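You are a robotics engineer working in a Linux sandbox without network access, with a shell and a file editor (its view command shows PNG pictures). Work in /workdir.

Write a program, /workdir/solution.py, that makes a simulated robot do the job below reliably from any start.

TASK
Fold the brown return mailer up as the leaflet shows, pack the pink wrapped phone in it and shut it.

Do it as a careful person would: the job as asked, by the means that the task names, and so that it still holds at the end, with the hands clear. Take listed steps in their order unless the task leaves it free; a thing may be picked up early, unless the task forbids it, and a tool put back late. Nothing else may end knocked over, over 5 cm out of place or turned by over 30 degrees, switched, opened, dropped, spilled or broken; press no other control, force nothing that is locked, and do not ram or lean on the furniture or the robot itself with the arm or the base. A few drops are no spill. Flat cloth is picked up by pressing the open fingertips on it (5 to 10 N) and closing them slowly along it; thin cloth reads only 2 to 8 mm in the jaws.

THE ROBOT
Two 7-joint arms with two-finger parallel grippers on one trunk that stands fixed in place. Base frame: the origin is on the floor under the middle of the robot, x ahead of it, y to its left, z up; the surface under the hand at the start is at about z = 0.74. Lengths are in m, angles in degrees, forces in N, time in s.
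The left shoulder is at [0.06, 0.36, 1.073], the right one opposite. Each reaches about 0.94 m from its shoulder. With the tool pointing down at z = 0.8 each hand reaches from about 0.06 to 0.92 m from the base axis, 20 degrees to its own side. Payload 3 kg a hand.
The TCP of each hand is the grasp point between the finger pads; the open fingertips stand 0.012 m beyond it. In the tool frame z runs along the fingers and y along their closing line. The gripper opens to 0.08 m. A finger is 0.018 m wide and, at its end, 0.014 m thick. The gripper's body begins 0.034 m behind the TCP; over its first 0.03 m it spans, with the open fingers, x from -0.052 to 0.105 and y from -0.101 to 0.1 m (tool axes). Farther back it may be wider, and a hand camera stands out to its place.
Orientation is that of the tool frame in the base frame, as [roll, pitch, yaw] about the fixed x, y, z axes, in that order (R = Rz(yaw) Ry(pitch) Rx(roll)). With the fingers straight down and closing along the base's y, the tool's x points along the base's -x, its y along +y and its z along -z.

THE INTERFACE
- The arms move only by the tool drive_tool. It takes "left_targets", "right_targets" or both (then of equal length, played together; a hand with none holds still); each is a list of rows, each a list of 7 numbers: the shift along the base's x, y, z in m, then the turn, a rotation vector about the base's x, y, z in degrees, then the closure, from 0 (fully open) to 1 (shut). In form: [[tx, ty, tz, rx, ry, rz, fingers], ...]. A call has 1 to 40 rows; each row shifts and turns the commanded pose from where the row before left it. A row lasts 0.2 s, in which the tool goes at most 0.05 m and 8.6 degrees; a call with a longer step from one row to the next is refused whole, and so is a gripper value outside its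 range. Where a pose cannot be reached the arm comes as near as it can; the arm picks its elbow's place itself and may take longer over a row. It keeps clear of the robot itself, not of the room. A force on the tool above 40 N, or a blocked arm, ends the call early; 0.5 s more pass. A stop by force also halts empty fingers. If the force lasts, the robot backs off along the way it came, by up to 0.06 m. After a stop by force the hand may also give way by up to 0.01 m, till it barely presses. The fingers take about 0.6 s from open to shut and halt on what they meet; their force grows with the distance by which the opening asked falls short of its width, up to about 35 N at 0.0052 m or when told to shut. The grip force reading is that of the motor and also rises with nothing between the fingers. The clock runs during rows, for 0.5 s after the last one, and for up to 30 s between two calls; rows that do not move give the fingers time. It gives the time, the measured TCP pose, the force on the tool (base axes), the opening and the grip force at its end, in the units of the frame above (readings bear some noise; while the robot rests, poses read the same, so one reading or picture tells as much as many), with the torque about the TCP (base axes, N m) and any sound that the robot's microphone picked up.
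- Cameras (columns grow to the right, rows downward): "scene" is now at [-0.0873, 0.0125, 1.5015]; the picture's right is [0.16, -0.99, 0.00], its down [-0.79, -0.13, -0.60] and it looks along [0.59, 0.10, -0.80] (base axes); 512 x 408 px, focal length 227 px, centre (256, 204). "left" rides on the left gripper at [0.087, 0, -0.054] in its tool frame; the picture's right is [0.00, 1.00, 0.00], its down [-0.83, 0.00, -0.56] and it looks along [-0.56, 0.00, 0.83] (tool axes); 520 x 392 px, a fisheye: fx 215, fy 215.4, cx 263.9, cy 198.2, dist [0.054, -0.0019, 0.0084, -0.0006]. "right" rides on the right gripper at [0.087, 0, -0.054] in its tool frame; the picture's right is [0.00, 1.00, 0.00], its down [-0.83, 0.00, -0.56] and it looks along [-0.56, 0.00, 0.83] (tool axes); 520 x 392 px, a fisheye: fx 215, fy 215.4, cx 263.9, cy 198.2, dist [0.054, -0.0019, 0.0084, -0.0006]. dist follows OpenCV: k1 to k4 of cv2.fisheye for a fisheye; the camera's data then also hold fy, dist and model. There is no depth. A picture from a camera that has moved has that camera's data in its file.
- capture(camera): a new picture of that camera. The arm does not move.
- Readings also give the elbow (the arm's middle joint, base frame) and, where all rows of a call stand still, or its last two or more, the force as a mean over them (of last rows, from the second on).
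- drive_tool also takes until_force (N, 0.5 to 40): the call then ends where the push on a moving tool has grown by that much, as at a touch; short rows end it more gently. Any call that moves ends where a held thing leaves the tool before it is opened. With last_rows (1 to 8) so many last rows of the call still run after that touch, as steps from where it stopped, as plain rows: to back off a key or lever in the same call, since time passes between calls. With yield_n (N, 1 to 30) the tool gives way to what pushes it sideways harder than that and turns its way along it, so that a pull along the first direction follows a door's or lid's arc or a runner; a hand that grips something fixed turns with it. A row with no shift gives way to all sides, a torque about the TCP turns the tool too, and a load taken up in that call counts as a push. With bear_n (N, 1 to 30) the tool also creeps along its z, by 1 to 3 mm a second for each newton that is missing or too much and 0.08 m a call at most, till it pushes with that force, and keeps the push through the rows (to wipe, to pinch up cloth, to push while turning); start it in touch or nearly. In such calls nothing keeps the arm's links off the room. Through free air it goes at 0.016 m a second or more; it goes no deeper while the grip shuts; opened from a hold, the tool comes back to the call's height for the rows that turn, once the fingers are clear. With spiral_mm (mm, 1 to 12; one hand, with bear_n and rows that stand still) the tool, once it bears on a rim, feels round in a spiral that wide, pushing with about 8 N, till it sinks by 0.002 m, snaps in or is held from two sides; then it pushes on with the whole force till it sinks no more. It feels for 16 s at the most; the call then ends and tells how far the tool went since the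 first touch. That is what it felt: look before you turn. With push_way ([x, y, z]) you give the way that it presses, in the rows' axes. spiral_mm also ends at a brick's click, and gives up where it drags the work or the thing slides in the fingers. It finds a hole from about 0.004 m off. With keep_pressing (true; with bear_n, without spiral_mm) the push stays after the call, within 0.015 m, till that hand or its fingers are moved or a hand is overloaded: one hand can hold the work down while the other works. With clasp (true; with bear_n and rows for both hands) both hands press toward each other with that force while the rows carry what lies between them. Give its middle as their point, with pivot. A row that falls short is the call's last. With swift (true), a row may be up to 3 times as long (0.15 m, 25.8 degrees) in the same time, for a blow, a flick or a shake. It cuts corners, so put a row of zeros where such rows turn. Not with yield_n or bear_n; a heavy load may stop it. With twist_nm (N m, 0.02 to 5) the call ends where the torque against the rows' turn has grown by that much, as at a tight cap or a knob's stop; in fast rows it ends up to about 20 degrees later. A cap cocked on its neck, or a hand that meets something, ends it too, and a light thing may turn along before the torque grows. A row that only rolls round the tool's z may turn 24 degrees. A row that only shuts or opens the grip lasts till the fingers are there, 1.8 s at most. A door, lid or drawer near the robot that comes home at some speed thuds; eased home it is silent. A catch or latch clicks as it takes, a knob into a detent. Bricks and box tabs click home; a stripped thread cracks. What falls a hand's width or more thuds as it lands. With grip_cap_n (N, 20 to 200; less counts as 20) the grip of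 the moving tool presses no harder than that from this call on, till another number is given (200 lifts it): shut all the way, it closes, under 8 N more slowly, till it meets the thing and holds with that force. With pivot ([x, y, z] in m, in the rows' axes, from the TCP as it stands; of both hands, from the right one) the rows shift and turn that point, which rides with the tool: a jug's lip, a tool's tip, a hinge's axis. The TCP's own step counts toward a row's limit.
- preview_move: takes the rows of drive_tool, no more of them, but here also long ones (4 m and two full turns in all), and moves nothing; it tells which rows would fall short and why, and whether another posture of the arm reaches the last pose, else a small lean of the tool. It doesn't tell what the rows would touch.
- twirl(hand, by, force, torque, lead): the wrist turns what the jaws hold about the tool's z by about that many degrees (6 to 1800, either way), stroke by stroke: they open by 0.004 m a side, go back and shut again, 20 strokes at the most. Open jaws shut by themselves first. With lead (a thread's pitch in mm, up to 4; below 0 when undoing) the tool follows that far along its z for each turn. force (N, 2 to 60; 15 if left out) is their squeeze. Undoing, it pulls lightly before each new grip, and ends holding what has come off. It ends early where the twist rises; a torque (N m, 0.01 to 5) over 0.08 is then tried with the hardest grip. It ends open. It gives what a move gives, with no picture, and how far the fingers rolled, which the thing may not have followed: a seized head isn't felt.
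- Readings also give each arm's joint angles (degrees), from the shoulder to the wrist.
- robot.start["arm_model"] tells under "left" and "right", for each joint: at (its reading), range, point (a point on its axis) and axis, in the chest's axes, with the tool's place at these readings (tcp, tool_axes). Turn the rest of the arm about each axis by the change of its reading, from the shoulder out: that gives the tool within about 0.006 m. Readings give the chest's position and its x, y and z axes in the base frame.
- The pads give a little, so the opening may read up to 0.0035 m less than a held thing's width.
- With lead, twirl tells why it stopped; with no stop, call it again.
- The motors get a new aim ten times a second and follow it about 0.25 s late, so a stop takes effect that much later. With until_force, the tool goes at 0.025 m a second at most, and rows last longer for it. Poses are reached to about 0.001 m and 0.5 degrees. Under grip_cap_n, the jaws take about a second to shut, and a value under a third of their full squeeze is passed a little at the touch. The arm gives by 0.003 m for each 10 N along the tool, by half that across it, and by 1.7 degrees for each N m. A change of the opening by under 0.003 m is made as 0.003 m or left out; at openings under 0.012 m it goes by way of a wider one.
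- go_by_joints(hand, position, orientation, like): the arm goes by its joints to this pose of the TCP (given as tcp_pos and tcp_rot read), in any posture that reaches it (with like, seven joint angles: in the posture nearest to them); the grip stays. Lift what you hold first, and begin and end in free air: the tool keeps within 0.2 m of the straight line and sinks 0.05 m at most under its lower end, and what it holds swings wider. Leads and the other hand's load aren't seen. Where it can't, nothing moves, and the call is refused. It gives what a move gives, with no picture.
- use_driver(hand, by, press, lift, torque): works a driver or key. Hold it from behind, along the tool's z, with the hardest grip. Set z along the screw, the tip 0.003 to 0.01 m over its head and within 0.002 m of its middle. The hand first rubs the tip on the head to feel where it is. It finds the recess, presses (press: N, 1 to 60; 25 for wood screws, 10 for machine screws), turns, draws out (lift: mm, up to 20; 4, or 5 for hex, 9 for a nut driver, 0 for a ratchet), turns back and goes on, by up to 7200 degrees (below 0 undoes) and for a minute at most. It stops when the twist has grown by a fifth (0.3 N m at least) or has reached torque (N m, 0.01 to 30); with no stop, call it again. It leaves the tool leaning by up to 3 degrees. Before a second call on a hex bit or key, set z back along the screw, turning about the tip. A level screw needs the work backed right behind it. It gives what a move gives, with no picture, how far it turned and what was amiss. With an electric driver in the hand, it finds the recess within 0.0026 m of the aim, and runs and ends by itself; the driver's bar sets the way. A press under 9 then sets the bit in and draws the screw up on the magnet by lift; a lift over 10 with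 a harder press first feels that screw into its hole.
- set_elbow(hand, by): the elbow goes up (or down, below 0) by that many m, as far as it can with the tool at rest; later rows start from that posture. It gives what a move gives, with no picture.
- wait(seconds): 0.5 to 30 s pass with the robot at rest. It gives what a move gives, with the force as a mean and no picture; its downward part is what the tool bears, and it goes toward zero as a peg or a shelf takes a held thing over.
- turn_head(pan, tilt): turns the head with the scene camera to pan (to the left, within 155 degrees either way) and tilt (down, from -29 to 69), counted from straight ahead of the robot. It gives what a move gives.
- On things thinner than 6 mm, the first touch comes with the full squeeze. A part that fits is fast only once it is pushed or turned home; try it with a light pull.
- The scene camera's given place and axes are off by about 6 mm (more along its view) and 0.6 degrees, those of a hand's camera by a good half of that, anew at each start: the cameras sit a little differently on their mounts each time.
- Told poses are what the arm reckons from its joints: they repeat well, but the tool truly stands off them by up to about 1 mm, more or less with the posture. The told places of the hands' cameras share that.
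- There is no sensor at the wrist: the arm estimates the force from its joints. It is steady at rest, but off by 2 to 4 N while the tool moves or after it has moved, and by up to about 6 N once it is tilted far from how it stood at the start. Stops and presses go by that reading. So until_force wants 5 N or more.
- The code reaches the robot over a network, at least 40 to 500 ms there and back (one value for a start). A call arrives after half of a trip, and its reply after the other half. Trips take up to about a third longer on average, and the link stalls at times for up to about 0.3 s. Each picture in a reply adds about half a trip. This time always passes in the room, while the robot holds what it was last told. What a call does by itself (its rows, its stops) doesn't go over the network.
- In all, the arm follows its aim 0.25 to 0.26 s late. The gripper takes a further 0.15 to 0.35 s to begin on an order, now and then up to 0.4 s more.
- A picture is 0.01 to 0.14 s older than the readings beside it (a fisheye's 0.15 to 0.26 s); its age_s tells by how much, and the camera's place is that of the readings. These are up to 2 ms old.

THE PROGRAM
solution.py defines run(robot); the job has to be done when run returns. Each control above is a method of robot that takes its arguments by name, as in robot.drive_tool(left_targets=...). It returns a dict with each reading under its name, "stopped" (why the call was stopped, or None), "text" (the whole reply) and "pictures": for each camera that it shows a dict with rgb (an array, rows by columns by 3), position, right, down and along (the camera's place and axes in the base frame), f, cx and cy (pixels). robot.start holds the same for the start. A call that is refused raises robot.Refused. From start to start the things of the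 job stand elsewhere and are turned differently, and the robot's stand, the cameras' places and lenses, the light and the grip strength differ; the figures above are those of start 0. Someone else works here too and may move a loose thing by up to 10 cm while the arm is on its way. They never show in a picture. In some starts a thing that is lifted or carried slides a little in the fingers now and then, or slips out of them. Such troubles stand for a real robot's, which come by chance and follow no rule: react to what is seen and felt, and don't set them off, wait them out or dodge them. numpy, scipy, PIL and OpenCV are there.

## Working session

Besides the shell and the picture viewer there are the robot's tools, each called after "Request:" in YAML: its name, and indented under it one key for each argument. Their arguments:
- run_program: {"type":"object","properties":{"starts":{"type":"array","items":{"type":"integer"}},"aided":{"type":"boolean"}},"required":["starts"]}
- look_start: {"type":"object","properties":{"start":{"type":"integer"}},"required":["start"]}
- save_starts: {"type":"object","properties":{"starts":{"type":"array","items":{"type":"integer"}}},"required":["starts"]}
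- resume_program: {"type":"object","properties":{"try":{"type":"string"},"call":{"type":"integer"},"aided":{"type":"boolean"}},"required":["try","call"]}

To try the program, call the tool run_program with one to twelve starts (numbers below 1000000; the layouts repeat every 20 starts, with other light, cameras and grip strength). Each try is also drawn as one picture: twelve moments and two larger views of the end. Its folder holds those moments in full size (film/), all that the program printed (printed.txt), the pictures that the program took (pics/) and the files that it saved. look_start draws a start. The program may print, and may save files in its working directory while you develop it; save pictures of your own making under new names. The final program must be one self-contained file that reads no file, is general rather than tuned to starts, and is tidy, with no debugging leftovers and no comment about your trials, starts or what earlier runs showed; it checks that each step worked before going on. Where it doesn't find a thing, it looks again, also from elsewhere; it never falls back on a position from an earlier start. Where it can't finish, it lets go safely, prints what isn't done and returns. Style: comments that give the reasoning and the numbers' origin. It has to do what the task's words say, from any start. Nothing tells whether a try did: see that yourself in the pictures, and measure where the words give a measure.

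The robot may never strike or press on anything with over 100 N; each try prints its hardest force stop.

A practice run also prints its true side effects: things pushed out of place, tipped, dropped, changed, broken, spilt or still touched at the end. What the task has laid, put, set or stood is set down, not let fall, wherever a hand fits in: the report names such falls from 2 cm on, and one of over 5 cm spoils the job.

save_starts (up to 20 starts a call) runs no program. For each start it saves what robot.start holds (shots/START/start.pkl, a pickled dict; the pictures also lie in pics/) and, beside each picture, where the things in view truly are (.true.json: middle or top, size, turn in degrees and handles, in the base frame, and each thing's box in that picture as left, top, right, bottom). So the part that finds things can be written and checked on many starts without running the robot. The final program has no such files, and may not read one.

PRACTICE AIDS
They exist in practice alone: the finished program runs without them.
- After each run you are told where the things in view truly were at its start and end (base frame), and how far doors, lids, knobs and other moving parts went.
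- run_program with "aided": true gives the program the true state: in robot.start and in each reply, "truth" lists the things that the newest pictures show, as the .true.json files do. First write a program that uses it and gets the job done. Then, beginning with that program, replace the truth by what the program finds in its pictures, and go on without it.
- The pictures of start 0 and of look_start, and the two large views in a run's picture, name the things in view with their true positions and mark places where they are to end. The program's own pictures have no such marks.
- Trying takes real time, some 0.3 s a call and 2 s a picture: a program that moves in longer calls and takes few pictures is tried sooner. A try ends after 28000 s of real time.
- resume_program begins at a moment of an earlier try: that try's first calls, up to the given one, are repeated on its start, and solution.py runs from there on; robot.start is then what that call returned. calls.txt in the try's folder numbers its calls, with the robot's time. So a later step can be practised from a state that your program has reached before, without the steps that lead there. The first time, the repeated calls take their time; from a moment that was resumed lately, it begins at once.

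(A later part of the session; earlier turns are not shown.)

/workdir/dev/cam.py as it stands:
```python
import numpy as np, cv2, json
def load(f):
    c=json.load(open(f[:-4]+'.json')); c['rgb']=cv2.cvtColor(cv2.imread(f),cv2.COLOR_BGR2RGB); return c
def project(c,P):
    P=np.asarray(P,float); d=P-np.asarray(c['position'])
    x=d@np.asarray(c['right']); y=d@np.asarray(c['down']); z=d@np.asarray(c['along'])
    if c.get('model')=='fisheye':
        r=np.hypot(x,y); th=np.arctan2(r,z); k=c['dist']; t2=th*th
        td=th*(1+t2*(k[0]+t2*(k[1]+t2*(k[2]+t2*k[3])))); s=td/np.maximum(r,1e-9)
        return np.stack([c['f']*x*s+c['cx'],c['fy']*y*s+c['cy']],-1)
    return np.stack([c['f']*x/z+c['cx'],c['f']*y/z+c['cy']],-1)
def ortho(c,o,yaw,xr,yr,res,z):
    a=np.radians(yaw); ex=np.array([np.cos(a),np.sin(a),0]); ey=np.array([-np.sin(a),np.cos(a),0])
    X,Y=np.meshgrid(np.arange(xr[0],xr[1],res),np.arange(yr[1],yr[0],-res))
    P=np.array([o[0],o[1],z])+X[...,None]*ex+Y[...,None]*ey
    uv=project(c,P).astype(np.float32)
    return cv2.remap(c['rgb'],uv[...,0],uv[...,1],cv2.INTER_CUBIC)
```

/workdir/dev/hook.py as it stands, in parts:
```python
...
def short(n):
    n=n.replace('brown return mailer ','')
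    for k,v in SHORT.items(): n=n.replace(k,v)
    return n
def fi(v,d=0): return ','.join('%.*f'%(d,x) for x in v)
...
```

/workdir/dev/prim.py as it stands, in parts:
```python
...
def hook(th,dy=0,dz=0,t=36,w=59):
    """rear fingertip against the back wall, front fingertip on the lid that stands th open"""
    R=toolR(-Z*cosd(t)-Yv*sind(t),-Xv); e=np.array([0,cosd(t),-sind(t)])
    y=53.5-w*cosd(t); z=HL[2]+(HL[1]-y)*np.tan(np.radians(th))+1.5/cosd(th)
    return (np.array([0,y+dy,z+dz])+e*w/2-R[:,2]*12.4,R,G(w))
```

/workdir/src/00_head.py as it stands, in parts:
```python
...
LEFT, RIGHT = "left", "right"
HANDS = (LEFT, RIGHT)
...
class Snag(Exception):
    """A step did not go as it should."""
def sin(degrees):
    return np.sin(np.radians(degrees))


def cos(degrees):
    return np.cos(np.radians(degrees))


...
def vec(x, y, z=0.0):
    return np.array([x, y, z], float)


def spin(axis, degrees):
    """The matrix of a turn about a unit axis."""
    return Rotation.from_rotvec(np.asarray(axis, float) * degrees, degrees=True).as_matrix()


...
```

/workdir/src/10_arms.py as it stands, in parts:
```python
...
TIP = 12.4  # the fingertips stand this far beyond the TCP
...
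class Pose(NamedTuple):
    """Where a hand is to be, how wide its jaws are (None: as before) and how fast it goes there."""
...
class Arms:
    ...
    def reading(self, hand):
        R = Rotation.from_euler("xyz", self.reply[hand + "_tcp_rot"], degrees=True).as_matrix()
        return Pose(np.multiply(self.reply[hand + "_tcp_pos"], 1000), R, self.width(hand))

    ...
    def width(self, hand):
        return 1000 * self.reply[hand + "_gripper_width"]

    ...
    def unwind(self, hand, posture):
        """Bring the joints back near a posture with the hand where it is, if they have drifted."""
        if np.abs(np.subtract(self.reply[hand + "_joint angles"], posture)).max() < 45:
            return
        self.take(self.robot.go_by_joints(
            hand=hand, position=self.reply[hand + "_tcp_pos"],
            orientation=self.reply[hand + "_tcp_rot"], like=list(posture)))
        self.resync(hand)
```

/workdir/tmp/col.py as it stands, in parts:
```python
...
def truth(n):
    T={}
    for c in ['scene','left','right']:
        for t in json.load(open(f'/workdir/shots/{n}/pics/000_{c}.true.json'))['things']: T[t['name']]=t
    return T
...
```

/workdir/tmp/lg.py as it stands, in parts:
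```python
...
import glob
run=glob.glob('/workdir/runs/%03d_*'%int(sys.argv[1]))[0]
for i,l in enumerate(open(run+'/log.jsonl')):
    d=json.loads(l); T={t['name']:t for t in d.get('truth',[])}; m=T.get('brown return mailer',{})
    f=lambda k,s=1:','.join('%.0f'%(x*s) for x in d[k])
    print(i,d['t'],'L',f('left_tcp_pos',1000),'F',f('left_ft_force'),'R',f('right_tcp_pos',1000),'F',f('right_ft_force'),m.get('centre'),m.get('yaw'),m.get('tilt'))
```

View /workdir/tmp/b.png

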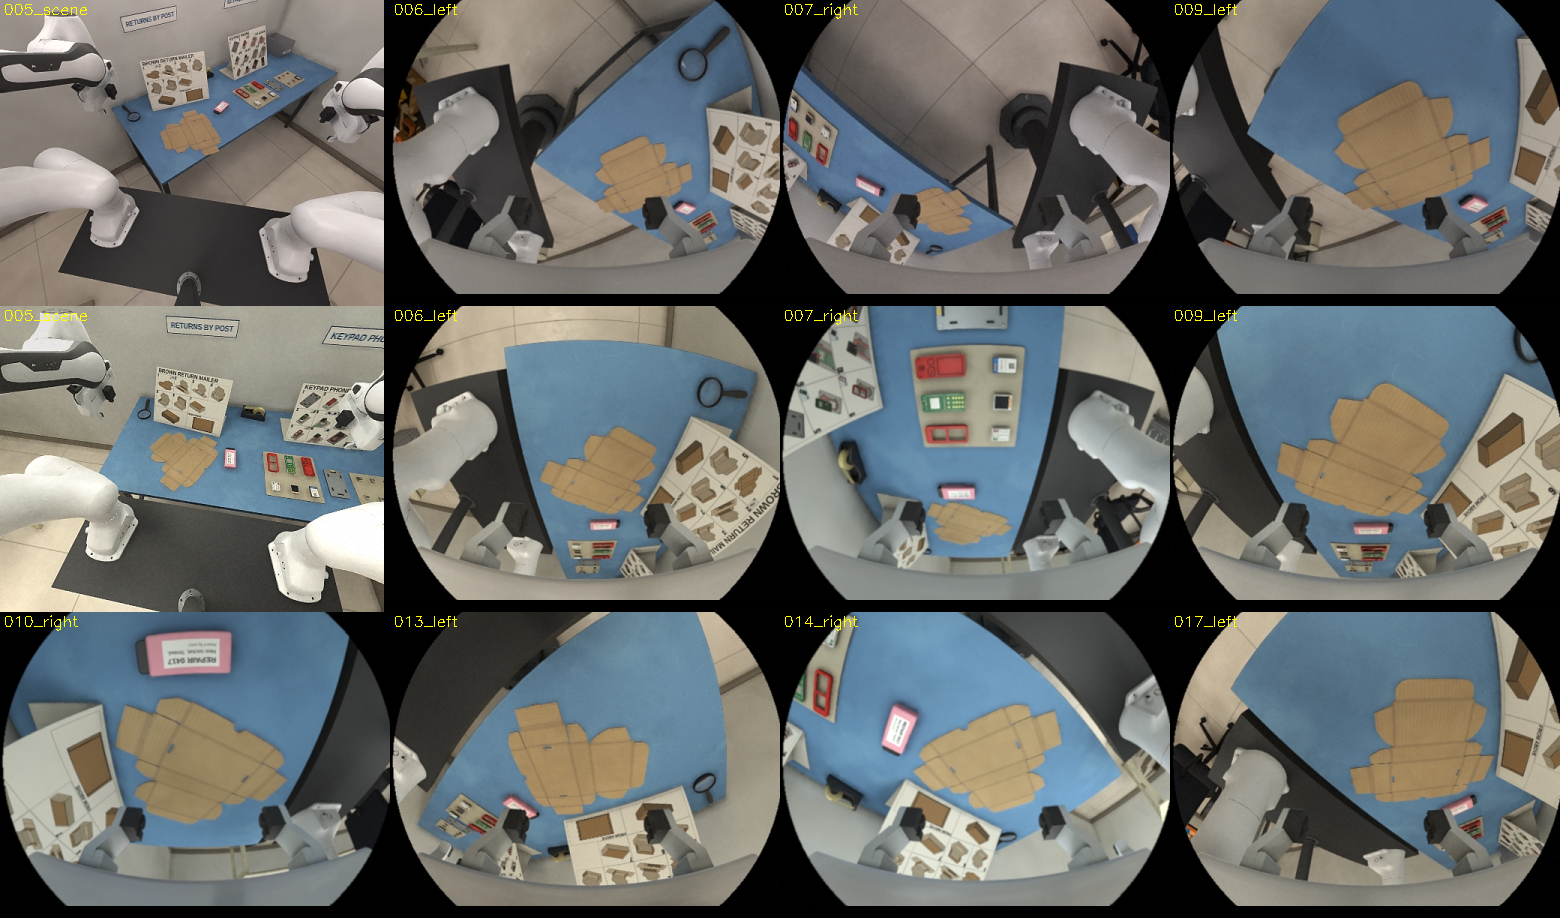

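```bash
cd /workdir; cat > src/20_card.py <<'E'
# ---------------------------------------------------------------------------------------------
# The mailer and the hands as shapes
# ---------------------------------------------------------------------------------------------

# Sizes of the blank, measured in rectified pictures of it. The creases lie at mid thickness.
HALF_CARD = 1.5
HALF_LENGTH = 93.3  # middle of the base to a side wall's crease
HALF_WIDTH = 51.5  # middle of the base to the front or back wall's crease
FRONT_HEIGHT = 44.0
BACK_HEIGHT = 45.0
EAR_CREASE = 90.0
OUTER_HEIGHT, TOP_WIDTH, INNER_HEIGHT = 45.1, 6.8, 41.3  # the three strips of a side wall
SIDE_FLAP = OUTER_HEIGHT + TOP_WIDTH + INNER_HEIGHT
LID_DEPTH = 99.8
WING_CREASE = 82.0
TUCK_DEPTH = 39.0
LID_FLAP = BACK_HEIGHT + LID_DEPTH + TUCK_DEPTH
SIDES = (1, -1)


class Panel(NamedTuple):
    """Its plane has u along its crease and v away from it; way turns the parent's axes to these."""

    parent: str
    crease: tuple
    way: float
    outline: list


def named(part, side):
    return f"{part} {side:+d}"


def mirrored(half):
    return half + [(-u, v) for u, v in reversed(half)]


def make_panels():
    def strip(half, depth):
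        return mirrored([(half, 0), (half, depth)])

    panels = {
        "base": Panel(None, (0, 0), 0, mirrored([(HALF_LENGTH, -HALF_WIDTH), (HALF_LENGTH, HALF_WIDTH)])),
        "front": Panel("base", (0, -HALF_WIDTH), 180, mirrored(
            [(EAR_CREASE, 0), (EAR_CREASE, FRONT_HEIGHT), (11, FRONT_HEIGHT), (7, 37), (2, 34)])),
        "back": Panel("base", (0, HALF_WIDTH), 0, strip(EAR_CREASE, BACK_HEIGHT)),
        "lid": Panel("back", (0, BACK_HEIGHT), 0, strip(WING_CREASE, LID_DEPTH)),
        "tuck": Panel("lid", (0, LID_DEPTH), 0, mirrored(
            [(76, 0), (76, 17), (73, 28), (65, 36), (54, TUCK_DEPTH)])),
    }
    ear = [(1.6, 0), (42.6, 0), (42.6, 22), (28, 46), (1.6, 46)]
    wing = [(1, 0), (93, 0), (81, 34), (42, 34), (20, 23), (8, 13)]
    inner = mirrored([(48, 0), (46, INNER_HEIGHT), (10, INNER_HEIGHT), (9, 46)])
    for s in SIDES:
        outer, top = named("outer", s), named("top", s)
        panels.update({
            outer: Panel("base", (s * HALF_LENGTH, 0), -90 * s, strip(51, OUTER_HEIGHT)),
            top: Panel(outer, (0, OUTER_HEIGHT), 0, strip(50, TOP_WIDTH)),
            named("inner", s): Panel(top, (0, TOP_WIDTH), 0, inner),
            named("front ear", s): Panel("front", (-s * EAR_CREASE, 0), 90 * s, [(s * u, v) for u, v in ear]),
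            named("back ear", s): Panel("back", (s * EAR_CREASE, 0), -90 * s, [(-s * u, v) for u, v in ear]),
            named("wing", s): Panel("lid", (s * WING_CREASE, 0), -90 * s, [(-s * u, v) for u, v in wing]),
        })
    return panels


PANELS = make_panels()
CREASES = list(PANELS)[1:]


def lineage(name):
    return [name] + lineage(PANELS[name].parent) if name else []


def rim_samples(spacing=5.0):
    """Points along every outline: their panel, place and tangent, and the panel's creases."""
    owner, place, tangent = [], [], []
    for index, panel in enumerate(PANELS.values()):
        corners = np.array([vec(u, v) for u, v in panel.outline])
        for a, b in zip(corners, np.roll(corners, -1, axis=0)):
            count = int(np.ceil(np.linalg.norm(b - a) / spacing))
            # The corner itself has no one tangent; it serves only for drawing.
            for share in np.r_[0, (np.arange(count) + 0.5) / count]:
                owner.append(index)
                place.append(a + share * (b - a))
                tangent.append((b - a) / np.linalg.norm(b - a) * (share > 0))
    return np.array(owner), np.array(place), np.array(tangent)


RIM_OWNER, RIM_PLACE, RIM_TANGENT = rim_samples()
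RIM_STARTS = np.flatnonzero(np.diff(RIM_OWNER)) + 1
# MOVES[panel, crease]: whether turning the crease carries the panel along.
MOVES = np.array([[crease in lineage(name) for crease in CREASES] for name in PANELS])


def flat_blank(x, y, yaw, z):
    """A state of the mailer: its pose, how far it rocks about the back crease, each crease's angle."""
    return dict(dict.fromkeys(CREASES, 0.0), x=x, y=y, z=z, yaw=yaw, rock=0.0)


def panel_frames(state):
    """Origins and axes of all panels in the base frame."""
    level = spin(Z, state["yaw"])
    axes = level @ spin(X, state["rock"])
    pivot = vec(0, HALF_WIDTH)
    frames = {"base": (vec(state["x"], state["y"], state["z"] + HALF_CARD) + (level - axes) @ pivot, axes)}
    for name in CREASES:
        panel = PANELS[name]
        origin, axes = frames[panel.parent]
        a, b = panel.way, state[name]
        bend = np.array([[cos(a), -sin(a) * cos(b), sin(a) * sin(b)],
                         [sin(a), cos(a) * cos(b), -cos(a) * sin(b)],
                         [0, sin(b), cos(b)]])
        frames[name] = (origin + axes @ vec(*panel.crease), axes @ bend)
    origins, axes = zip(*frames.values())
    return np.array(origins), np.array(axes)


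def rim(state):
    """The rim samples in the base frame, with their tangents and their panels' normals."""
    origins, axes = panel_frames(state)
    own = axes[RIM_OWNER]
    return (origins[RIM_OWNER] + np.einsum("nij,nj->ni", own, RIM_PLACE),
            np.einsum("nij,nj->ni", own, RIM_TANGENT), own[:, :, 2])


def hand_blocks(width):
    """A hand as blocks (low corner, high corner) in its tool frame."""
    half = width / 2
    blocks = [((-32, -102, -100), (32, 102, -44)), ((-22, -102, -44), (22, 102, -34)),  # body
              ((-52, -17, -83), (-26, 17, -42)),  # the box opposite the camera
              ((-50, -50, -270), (50, 50, -100)),  # wrist
              ((-9, half, -6), (9, half + 14, TIP)), ((-9, -half - 14, -6), (9, -half, TIP)),
              ((-11, half + 2, -34), (11, half + 26, -6)), ((-11, -half - 26, -34), (11, -half - 2, -6)),
              ((30, -18, -80), (105, 18, -44))]  # camera; must stay last
    return np.array(blocks, float)


E
cat > src/30_sight.py <<'E'
# ---------------------------------------------------------------------------------------------
# Seeing
# ---------------------------------------------------------------------------------------------

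# Hues are log ratios of the channels, taken against the table in the same picture. That cancels
# light and colour cast: in log(red / blue) grey lies 0.5 above the table and the card 0.95.
CARD_HUE = 0.95
MOUNT_SPREAD = {"scene": (8.0, 0.7), LEFT: (4.0, 0.45), RIGHT: (4.0, 0.45)}  # mm, degrees
FISHEYE_RIM = 250  # px; beyond it the fisheye's picture is black


class View:
    """A picture with its camera. mounts maps each camera to its error: 3 shifts, then 3 turns."""

    def __init__(self, camera, picture, hands, mounts):
        self.camera, self.picture, self.mounts = camera, picture, mounts
        self.told_place = np.multiply(picture["position"], 1000)
        told = np.column_stack([picture["right"], picture["down"], picture["along"]])
        self.told_axes = Rotation.from_matrix(told).as_matrix()
        self.fisheye = picture.get("model") == "fisheye"
        self.focal = np.array([picture["f"], picture.get("fy", picture["f"])])
        self.centre = np.array([picture["cx"], picture["cy"]])
        self.shape = picture["rgb"].shape[:2]
        self.hidden = self.hidden_by(hands)
        self.sort_colours()

    def sort_colours(self):
        # The 8 keeps the grain of dark pixels from swinging the ratios.
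        rgb = cv2.GaussianBlur(self.picture["rgb"].astype(np.float32), (0, 0), 0.7) + 8
        red, green, blue = np.log(rgb).transpose(2, 0, 1)
        warm, greenish = red - blue, green - (red + blue) / 2
        bluish = (warm < -0.25) & ~self.hidden
        if bluish.sum() < 500:
            raise Snag("the table is not in the picture")
        table = np.median(warm[bluish])
        self.brown = (warm - table) / CARD_HUE
        # The wrapping lacks green by 0.2 to 0.25 against table and card alike.
        self.pink = (greenish - np.median(greenish[bluish]) < -0.12) & (self.brown > 0.5) & (self.brown < 1.15)
        # Nil on card of any brightness, its dark cut edges included, and linear across a blur.
        self.not_card = rgb[..., 2] - rgb[..., 0] * np.float32(np.exp(-table - CARD_HUE))
        self.evidence = np.clip((self.brown - 0.74) * 5, -1, 1) * ~(self.hidden | self.pink)

    def place(self):
        mount = self.mounts[self.camera]
        turn = Rotation.from_rotvec(mount[3:], degrees=True).as_matrix()
        return self.told_place + self.told_axes @ mount[:3], self.told_axes @ turn

    def distort(self, angle):
        return angle * np.polyval([*self.picture["dist"][::-1], 1], angle ** 2)

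    def pixels(self, points):
        origin, axes = self.place()
        local = (points - origin) @ axes
        if self.fisheye:
            radius = np.maximum(np.hypot(local[..., 0], local[..., 1]), 1e-9)
            scale = self.distort(np.minimum(np.arctan2(radius, local[..., 2]), 1.7)) / radius
        else:
            scale = 1 / np.maximum(local[..., 2], 20)
        return local[..., :2] * scale[..., None] * self.focal + self.centre

    def rays(self, pixels):
        flat = (pixels - self.centre) / self.focal
        if self.fisheye:
            radius = np.maximum(np.linalg.norm(flat, axis=-1, keepdims=True), 1e-9)
            angles = np.linspace(0, 1.7, 200)
            angle = np.interp(radius, self.distort(angles), angles)
            local = np.concatenate([flat / radius * np.sin(angle), np.cos(angle)], axis=-1)
        else:
            local = np.concatenate([flat, np.ones_like(flat[..., :1])], axis=-1)
        return local @ self.place()[1].T

    def hidden_by(self, hands):
        """The pixels that show a hand, or nothing at all; worked out on every fourth."""
        rows, columns = self.shape
        grid = np.stack(np.meshgrid(np.arange(1.5, columns, 4), np.arange(1.5, rows, 4)), axis=-1)
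        rays, origin = self.rays(grid), self.place()[0]
        hidden = self.fisheye & (np.linalg.norm(grid - self.centre, axis=-1) > FISHEYE_RIM)
        for hand, pose in hands.items():
            start, along = (origin - pose.p) @ pose.R, rays @ pose.R + 1e-9
            for low, high in hand_blocks(pose.w)[:-1 if hand == self.camera else None]:
                a, b = (low - 2 - start) / along, (high + 2 - start) / along
                enter, leave = np.minimum(a, b).max(-1), np.maximum(a, b).min(-1)
                hidden |= (enter < leave) & (leave > 0)
        hidden = cv2.dilate(hidden.astype(np.uint8), np.ones((3, 3), np.uint8))
        return cv2.resize(hidden, (columns, rows), interpolation=cv2.INTER_NEAREST) > 0

    @staticmethod
    def sample(image, pixels, outside=0.0):
        pixels = pixels.astype(np.float32)
        return cv2.remap(image.astype(np.float32, copy=False), pixels[..., 0], pixels[..., 1],
                         cv2.INTER_LINEAR, borderValue=outside)

    def silhouette(self, points, normals):
        mask = np.zeros(self.shape, np.uint8)
        for depth in np.linspace(-HALF_CARD, HALF_CARD, 3):
            outlines = np.round(self.pixels(points + depth * normals) * 8).astype(np.int32)
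            for outline in np.split(outlines, RIM_STARTS):
                cv2.fillPoly(mask, [outline], 1, shift=3)
        return mask

    def edges(self, points, tangents, normals, reach):
        """Match the silhouette of the model with the card's edges within reach px.

        Returns the samples that should show, their points, the picture's normals there and the
        distances to the edges found (nan where there is none).
        """
        middle = self.pixels(points)
        along = self.pixels(points + tangents) - middle
        length = np.linalg.norm(along, axis=1, keepdims=True)
        across = along[:, ::-1] * (1, -1) / np.maximum(length, 1e-9)
        # Each sample may bound the silhouette to either side, with the face that lies that way.
        index = np.tile(np.flatnonzero(length[:, 0] > 0.08), 2)
        across = across[index] * np.repeat((1, -1), len(index) // 2)[:, None]
        face = np.sign(((self.pixels(points + normals) - middle)[index] * across).sum(1))
        corner = points[index] + HALF_CARD * face[:, None] * normals[index]
        start = self.pixels(corner)
        probes = start[:, None] + np.array([2.0, 4.0])[:, None] * across[:, None]
        covered = self.silhouette(points, normals) | self.hidden
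        shows = self.sample(covered, probes, 1.0).max(1) < 0.5
        shows &= self.sample(self.hidden, (start - 3 * across)[:, None], 1.0)[:, 0] < 0.5
        index, corner, across, start = index[shows], corner[shows], across[shows], start[shows]
        if not len(index):
            return index, corner, across, np.zeros(0)
        offsets = np.arange(-reach - 3, reach + 4)
        line = start[:, None] + offsets[:, None] * across[:, None]
        level, brown = self.sample(self.not_card, line), self.sample(self.brown, line)
        slope = np.gradient(level, axis=1)
        before, here, after = slope[:, 2:-4], slope[:, 3:-3], slope[:, 4:-2]
        inside = np.maximum(brown[:, :-6], brown[:, 1:-5])
        outside = np.minimum(brown[:, 6:], brown[:, 5:-1])
        good = (here >= before) & (here > after) & (here > 1.5) & (inside > 0.66) & (outside < 0.62)
        good &= inside - outside > 0.3
        merit = good * np.sqrt(np.abs(here)) * np.exp(-(offsets[3:-3] / reach) ** 2)
        best = np.arange(len(index)), merit.argmax(1)
        curve = np.minimum(before[best] - 2 * here[best] + after[best], -1e-6)
        distance = offsets[3:-3][best[1]] + (before[best] - after[best]) / (2 * curve)
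        return index, corner, across, np.where(good[best], distance, np.nan)


def overlap(views, state):
    """How well the model's silhouettes cover what is brown, in pixels."""
    points, _, normals = rim(state)
    return sum(float((view.silhouette(points, normals) * view.evidence).sum()) for view in views)


def motions(state, keys, index, points):
    """How the given rim points move with one unit of each of the keys of a state."""
    origins, axes = panel_frames(state)
    per_degree = np.radians(1)
    columns = []
    for key in keys:
        if key in ("x", "y", "z"):
            columns.append(np.broadcast_to(np.eye(3)["xyz".index(key)], points.shape))
        elif key == "yaw":
            columns.append(np.cross(Z, points - vec(state["x"], state["y"])) * per_degree)
        else:
            # The blank rocks about the back wall's crease, as a whole.
            panel = list(PANELS).index("back" if key == "rock" else key)
            carried = True if key == "rock" else MOVES[RIM_OWNER[index], panel - 1][:, None]
            columns.append(np.cross(axes[panel][:, 0], points - origins[panel]) * per_degree * carried)
    return np.stack(columns, axis=-1)


class Fit(NamedTuple):
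    state: dict
    doubt: dict  # the standard error left in each key that was free
    found: np.ndarray  # for each panel, how many edge points were found where the model has them
    sought: np.ndarray  # ... and how many should have shown

    def support(self, *names):
        panels = [list(PANELS).index(name) for name in names or PANELS]
        return self.found[panels].sum() / max(self.sought[panels].sum(), 1)


def fit(views, state, spread, reaches=(10, 7, 5, 3, 3), calibrate=False):
    """Gauss-Newton fit of the model's silhouettes to the card's edges in all views.

    spread gives the keys that may change, each with its prior standard deviation. With calibrate,
    the errors of the cameras' mounts are fitted too, and changed in place.
    """
    keys, state = list(spread), dict(state)
    cameras = sorted({view.camera for view in views}) if calibrate else []
    mounts = views[0].mounts
    prior = np.r_[[spread[key] for key in keys], *[np.repeat(MOUNT_SPREAD[c], 3) for c in cameras]]
    gone = np.r_[np.zeros(len(keys)), *[mounts[c] for c in cameras]]
    for reach in reaches:
        normal, pull = np.diag(prior ** -2.0), -gone / prior ** 2
        found, sought = np.zeros((2, len(PANELS)))
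        shape = rim(state)
        for view in views:
            index, points, across, distance = view.edges(*shape, reach)
            sought += np.bincount(RIM_OWNER[index], minlength=len(PANELS))
            found += np.bincount(RIM_OWNER[index], np.abs(distance) < 1.5, len(PANELS))
            seen = ~np.isnan(distance)
            if seen.sum() < 5:
                continue
            index, points, across, distance = index[seen], points[seen], across[seen], distance[seen]
            here = view.pixels(points)
            gradient = np.column_stack([((view.pixels(points + e) - here) * across).sum(1) for e in (X, Y, Z)])
            jacobian = np.zeros((len(index), len(prior)))
            jacobian[:, :len(keys)] = np.einsum("ni,nik->nk", gradient, motions(state, keys, index, points))
            if calibrate:
                origin, axes = view.place()
                first = len(keys) + 6 * cameras.index(view.camera)
                jacobian[:, first:first + 3] = -gradient @ axes
                jacobian[:, first + 3:first + 6] = np.radians(np.cross(gradient, points - origin) @ axes)
            # Neighbours on an edge err alike, so each counts as if it were good to 1.5 px only.
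            weight = 1 / (1 + (distance / (reach / 3)) ** 2) ** 2 / 1.5 ** 2
            normal += jacobian.T @ (jacobian * weight[:, None])
            pull += jacobian.T @ (distance * weight)
        change = np.linalg.solve(normal, pull)
        gone += change
        for key, value in zip(keys, change):
            state[key] += value
        for camera, value in zip(cameras, change[len(keys):].reshape(-1, 6)):
            mounts[camera] += value
    return Fit(state, dict(zip(keys, np.sqrt(np.diag(np.linalg.inv(normal))))), found, sought)


E
cat > dev/off.py <<'E'
import sys,json,glob,os,time
exec(''.join(open(f).read() for f in sorted(glob.glob('/workdir/src/*.py'))))
exec(open('/workdir/dev/hook.py').read())
def loadrun(run):
    """list of (n, camera, picture, hands, truth)"""
    run=glob.glob('/workdir/runs/'+run)[0]
    L=[json.loads(l) for l in open(run+'/log.jsonl')]
    pics=[f for f in sorted(glob.glob(run+'/pics/*.png'),key=lambda f:int(os.path.basename(f).split('_')[0])) if not os.path.basename(f).startswith('000')]
    out=[]; T={}; last=None; k=0
    for e in L:
        for t in e.get('truth',[]): T[short(t['name'])]=t
        if 'left_tcp_pos' in e: last=e
        if e['call']=='capture':
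            f=pics[k]; k+=1
            assert e['camera'] in f,(e['camera'],f)
            c=json.load(open(f[:-4]+'.json')); c['rgb']=cv2.cvtColor(cv2.imread(f),cv2.COLOR_BGR2RGB)
            hands={h:Pose(np.multiply(last[h+'_tcp_pos'],1000),Rotation.from_euler('xyz',last[h+'_tcp_rot'],degrees=True).as_matrix(),1000*last[h+'_gripper_width']) for h in HANDS}
            out.append((e['n'],e['camera'],c,hands,dict(T)))
    return out
def newmounts(): return {c:np.zeros(6) for c in MOUNT_SPREAD}
def draw(view,state,scale=2,reach=3):
    im=cv2.resize(view.picture['rgb'][...,::-1],None,fx=scale,fy=scale,interpolation=cv2.INTER_CUBIC)
    hid=cv2.resize(view.hidden.astype(np.uint8),None,fx=scale,fy=scale,interpolation=cv2.INTER_NEAREST)>0
    im[hid]=im[hid]*0.6
    idx,P,ac,d=view.edges(*rim(state),reach)
    for p,dd in zip(view.pixels(P),d):
        cv2.circle(im,tuple(np.round((p+.5)*scale-.5).astype(int)),1,(0,255,0) if abs(dd)<1.5 else (0,0,255),-1)
    return im
E
cat > tmp/f1.py <<'E'
exec(open('/workdir/dev/off.py').read())
for run in sys.argv[1:]:
    D=loadrun(run); M=newmounts(); t=time.time()
    V=[View(c,p,h,M) for n,c,p,h,T in D]; m=D[-1][4]['brown return mailer']
    s=flat_blank(m['centre'][0]*1000,m['centre'][1]*1000,m['yaw'],740.3); t1=time.time()
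    f=fit(V,s,dict(x=20,y=20,z=5,yaw=5),(10,7,5,3,3,3,3),True)
    print(run,fi([f.state[k]-s[k] for k in('x','y','z','yaw')],2),fi(f.doubt.values(),2),'%.2f'%f.support(),'t %.1f %.1f'%(t1-t,time.time()-t1))
    for c in M: print('  ',c,fi(M[c],2))
    for v in V:
        g=fit([v],f.state,dict(x=20,y=20,yaw=5),(3,3,3)); d=v.edges(*rim(g.state),3)[3]
        print('     ',v.camera,fi([g.state[k]-f.state[k] for k in('x','y','yaw')],2),'%.2f bias %.2f sd %.2f'%(g.support(),np.nanmedian(d),np.nanstd(d)))
    cv2.imwrite('tmp/b.png',np.hstack([draw(V[i],f.state,1.5) for i in(3,4)]))
E
python3 tmp/f1.py 085_start16 085_start19 085_start15 085_start2
```

```text
085_start16 -0.54,-0.61,1.20,0.18 0.24,0.24,2.09,0.08 0.99 t 0.2 0.1
   scene -0.54,-1.59,9.81,-0.50,-0.15,-0.11
   left -2.15,-4.62,-2.09,-0.58,-0.38,0.25
   right 0.94,-1.05,-1.50,0.04,-0.05,0.18
      scene -0.12,-0.02,-0.04 0.99 bias 0.08 sd 0.26
      left 0.03,-0.10,0.03 1.00 bias -0.09 sd 0.38
      right 0.67,0.29,-0.16 0.98 bias 0.01 sd 0.29
      left 0.34,-0.51,-0.06 1.00 bias 0.14 sd 0.36
      right 0.33,0.23,0.06 1.00 bias 0.03 sd 0.43
      left -0.87,-0.16,-0.20 1.00 bias 0.01 sd 0.42
      right -1.07,0.03,0.11 0.99 bias -0.03 sd 0.39
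      left 0.54,0.38,0.16 0.99 bias 0.03 sd 0.38
      right -0.09,0.05,-0.01 1.00 bias -0.09 sd 0.39
085_start19 0.25,-0.10,-0.36,0.24 0.24,0.22,2.21,0.07 0.97 t 0.2 0.1
   scene 2.62,-0.55,3.24,0.29,0.53,0.26
   left 0.77,-0.42,-4.03,-0.12,0.41,-0.07
   right 1.05,3.28,3.59,0.25,0.09,-0.20
      scene -0.02,-0.02,0.05 0.97 bias 0.01 sd 0.28
      left 0.02,0.29,-0.02 0.96 bias 0.00 sd 0.38
      right 0.60,-0.58,0.08 0.94 bias -0.00 sd 0.41
      left 0.15,-0.18,-0.07 0.96 bias -0.01 sd 0.46
      right 0.11,-0.23,0.03 0.96 bias 0.01 sd 0.53
      left -0.04,-0.15,-0.07 1.00 bias 0.07 sd 0.41
      right -0.24,0.06,0.06 0.98 bias 0.08 sd 0.46
      left -0.03,0.28,0.03 0.99 bias 0.02 sd 0.43
      right -0.26,0.22,0.00 0.96 bias -0.00 sd 0.49
085_start15 -0.92,0.21,0.51,0.12 0.30,0.34,2.22,0.09 0.93 t 0.2 0.1
   scene 5.74,-0.63,0.03,0.06,1.22,0.41
   left 1.09,-3.01,-1.93,-0.07,-0.03,0.08
   right 0.52,2.32,1.98,-0.11,-0.14,-0.66
      scene 0.18,0.15,0.12 0.96 bias -0.00 sd 0.36
      left 0.07,-0.01,-0.03 0.88 bias 0.08 sd 0.29
      right -0.70,-0.47,-0.17 0.95 bias -0.02 sd 0.42
      left -0.07,-0.32,-0.05 0.90 bias 0.04 sd 0.41
      right 0.41,0.03,0.00 0.93 bias 0.05 sd 0.49
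      left -0.40,0.30,-0.22 0.92 bias 0.02 sd 0.32
      right 0.47,0.43,0.01 0.96 bias -0.02 sd 0.38
      left -0.16,0.11,0.13 0.98 bias 0.09 sd 0.38
      right -0.25,-0.26,0.01 0.94 bias -0.01 sd 0.40
085_start2 0.14,-0.05,0.92,-0.12 0.24,0.23,2.15,0.08 0.99 t 0.2 0.1
   scene 3.35,-3.11,4.53,0.32,0.26,0.28
   left 2.25,-1.27,2.26,-0.03,-0.05,-0.18
   right -2.57,1.42,-0.75,-0.10,-0.06,0.26
      scene -0.02,0.03,0.01 1.00 bias 0.01 sd 0.26
      left -0.34,0.04,-0.06 0.99 bias 0.02 sd 0.28
      right 1.01,0.09,0.14 0.97 bias 0.00 sd 0.28
      left 0.15,0.08,0.01 1.00 bias 0.04 sd 0.39
      right 0.21,-0.03,0.09 0.99 bias -0.04 sd 0.43
      left 0.39,-0.22,-0.12 0.99 bias 0.04 sd 0.42
      right -0.32,-0.25,0.03 1.00 bias 0.02 sd 0.39
      left 0.06,0.24,0.03 1.00 bias -0.01 sd 0.42
      right -0.50,0.06,-0.02 1.00 bias -0.04 sd 0.38
```

```bash
cd /workdir; cat > tmp/f2.py <<'E'
exec(open('/workdir/dev/off.py').read())
acc={}; ims=[]
for run in sys.argv[1:]:
    D=loadrun(run); M=newmounts()
    V=[View(c,p,h,M) for n,c,p,h,T in D]; m=D[-1][4]['brown return mailer']
    s=flat_blank(m['centre'][0]*1000,m['centre'][1]*1000,m['yaw'],740.3)
    f=fit(V,s,dict(x=20,y=20,z=.1,yaw=5),(10,7,5,3,3,3,3),True)
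    for v in V[3:]:
        g=fit([v],f.state,dict(x=20,y=20,yaw=5),(3,3,3)).state
        xs,ys=np.meshgrid(np.arange(-200,200,1/3),np.arange(245,-105,-1/3))
        P=np.stack([xs,ys,0*xs+2.0],-1)@spin(Z,g['yaw']).T+(g['x'],g['y'],g['z'])
        uv=v.pixels(P).astype(np.float32); im=cv2.remap(v.picture['rgb'][...,::-1].astype(np.float32),uv[...,0],uv[...,1],cv2.INTER_CUBIC)
        w=1-v.sample(v.hidden,uv,1.0); ims.append((im*w[...,None],w))
im=sum(i for i,w in ims)/np.maximum(sum(w for i,w in ims),1e-3)[...,None]
im=np.clip(im,0,255).astype(np.uint8)
P=rim(flat_blank(0,0,0,0))[0]
for p in P: cv2.circle(im,(int(round((p[0]+200)*3)),int(round((245-p[1])*3))),1,(0,0,255),-1)
cv2.imwrite('tmp/b.png',cv2.resize(im[:,560:],None,fx=1.4,fy=1.4,interpolation=cv2.INTER_CUBIC))
E
python3 tmp/f2.py 085_start16 085_start19 085_start2
```

```text
(no output)
```

View /workdir/tmp/b.png

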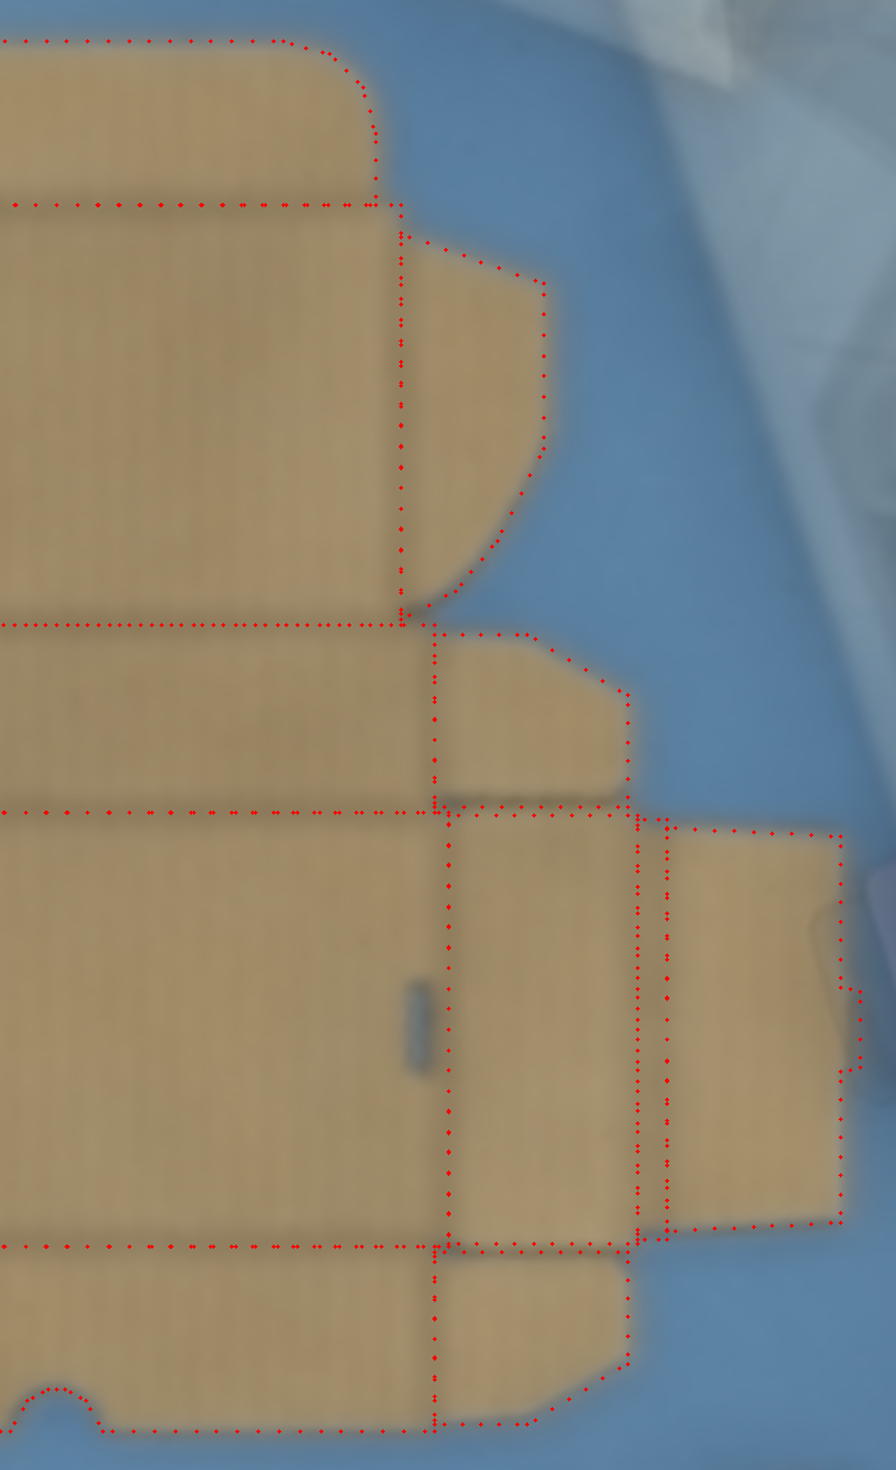

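```bash
cd /workdir; cat > tmp/f3.py <<'E'
exec(open('/workdir/dev/off.py').read())
ims=[]
for run,i in (('085_start2',4),('085_start19',4),('085_start16',4)):
    D=loadrun(run); M=newmounts()
    V=[View(c,p,h,M) for n,c,p,h,T in D]; m=D[-1][4]['brown return mailer']; ph=D[-1][4]['pink wrapped phone']
    s=flat_blank(m['centre'][0]*1000,m['centre'][1]*1000,m['yaw'],740.3)
    f=fit(V,s,dict(x=20,y=20,z=.1,yaw=5),(10,7,5,3,3,3,3),True)
    v=V[i]
    xs,ys=np.meshgrid(np.arange(-80,80,1/3),np.arange(50,-50,-1/3))
    P=np.stack([xs,ys,0*xs+10.0],-1)@spin(Z,ph['yaw']).T+np.multiply(ph['centre'],1000)
    uv=v.pixels(P).astype(np.float32); im=cv2.remap(v.picture['rgb'][...,::-1].copy(),uv[...,0],uv[...,1],cv2.INTER_CUBIC)
    for x in range(-60,61,20): cv2.line(im,((x+80)*3,0),((x+80)*3,20),(0,255,255),1)
    cv2.rectangle(im,(17*3,22*3),(143*3,78*3),(0,255,255),1)
    pk=(v.sample(v.pink,uv)*255).astype(np.uint8)
    ims.append(np.vstack([im,np.dstack([pk]*3)[::2]]))
cv2.imwrite('tmp/b.png',np.hstack(ims))
E
python3 tmp/f3.py; python3 - <<'E'
import sys; sys.path.insert(0,'/workdir/tmp'); sys.path.insert(0,'/workdir/dev')
from col import truth
for n in (2,17,15):
    T=truth(n)
    for k in T:
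        if not k.startswith('brown') and (k.startswith(('leaf','tape','magn','large'))): print(n,{a:b for a,b in T[k].items() if a!='box'})
E
```

```text
2 {'name': 'leaflet', 'centre': [0.726, 0.158, 0.873], 'size': [0.42, 0.193, 0.265], 'yaw': -99.0, 'tilt': 0, 'foot_top_z': [0.74, 1.005]}
2 {'name': 'tape dispenser', 'centre': [0.81, -0.23, 0.776], 'size': [0.15, 0.058, 0.072], 'yaw': -98.0, 'tilt': 0, 'foot_top_z': [0.74, 0.812]}
17 {'name': 'large parts board', 'centre': [0.507, -0.403, 0.746], 'size': [0.257, 0.255, 0.013], 'yaw': -90.0, 'tilt': 0, 'foot_top_z': [0.74, 0.753]}
```

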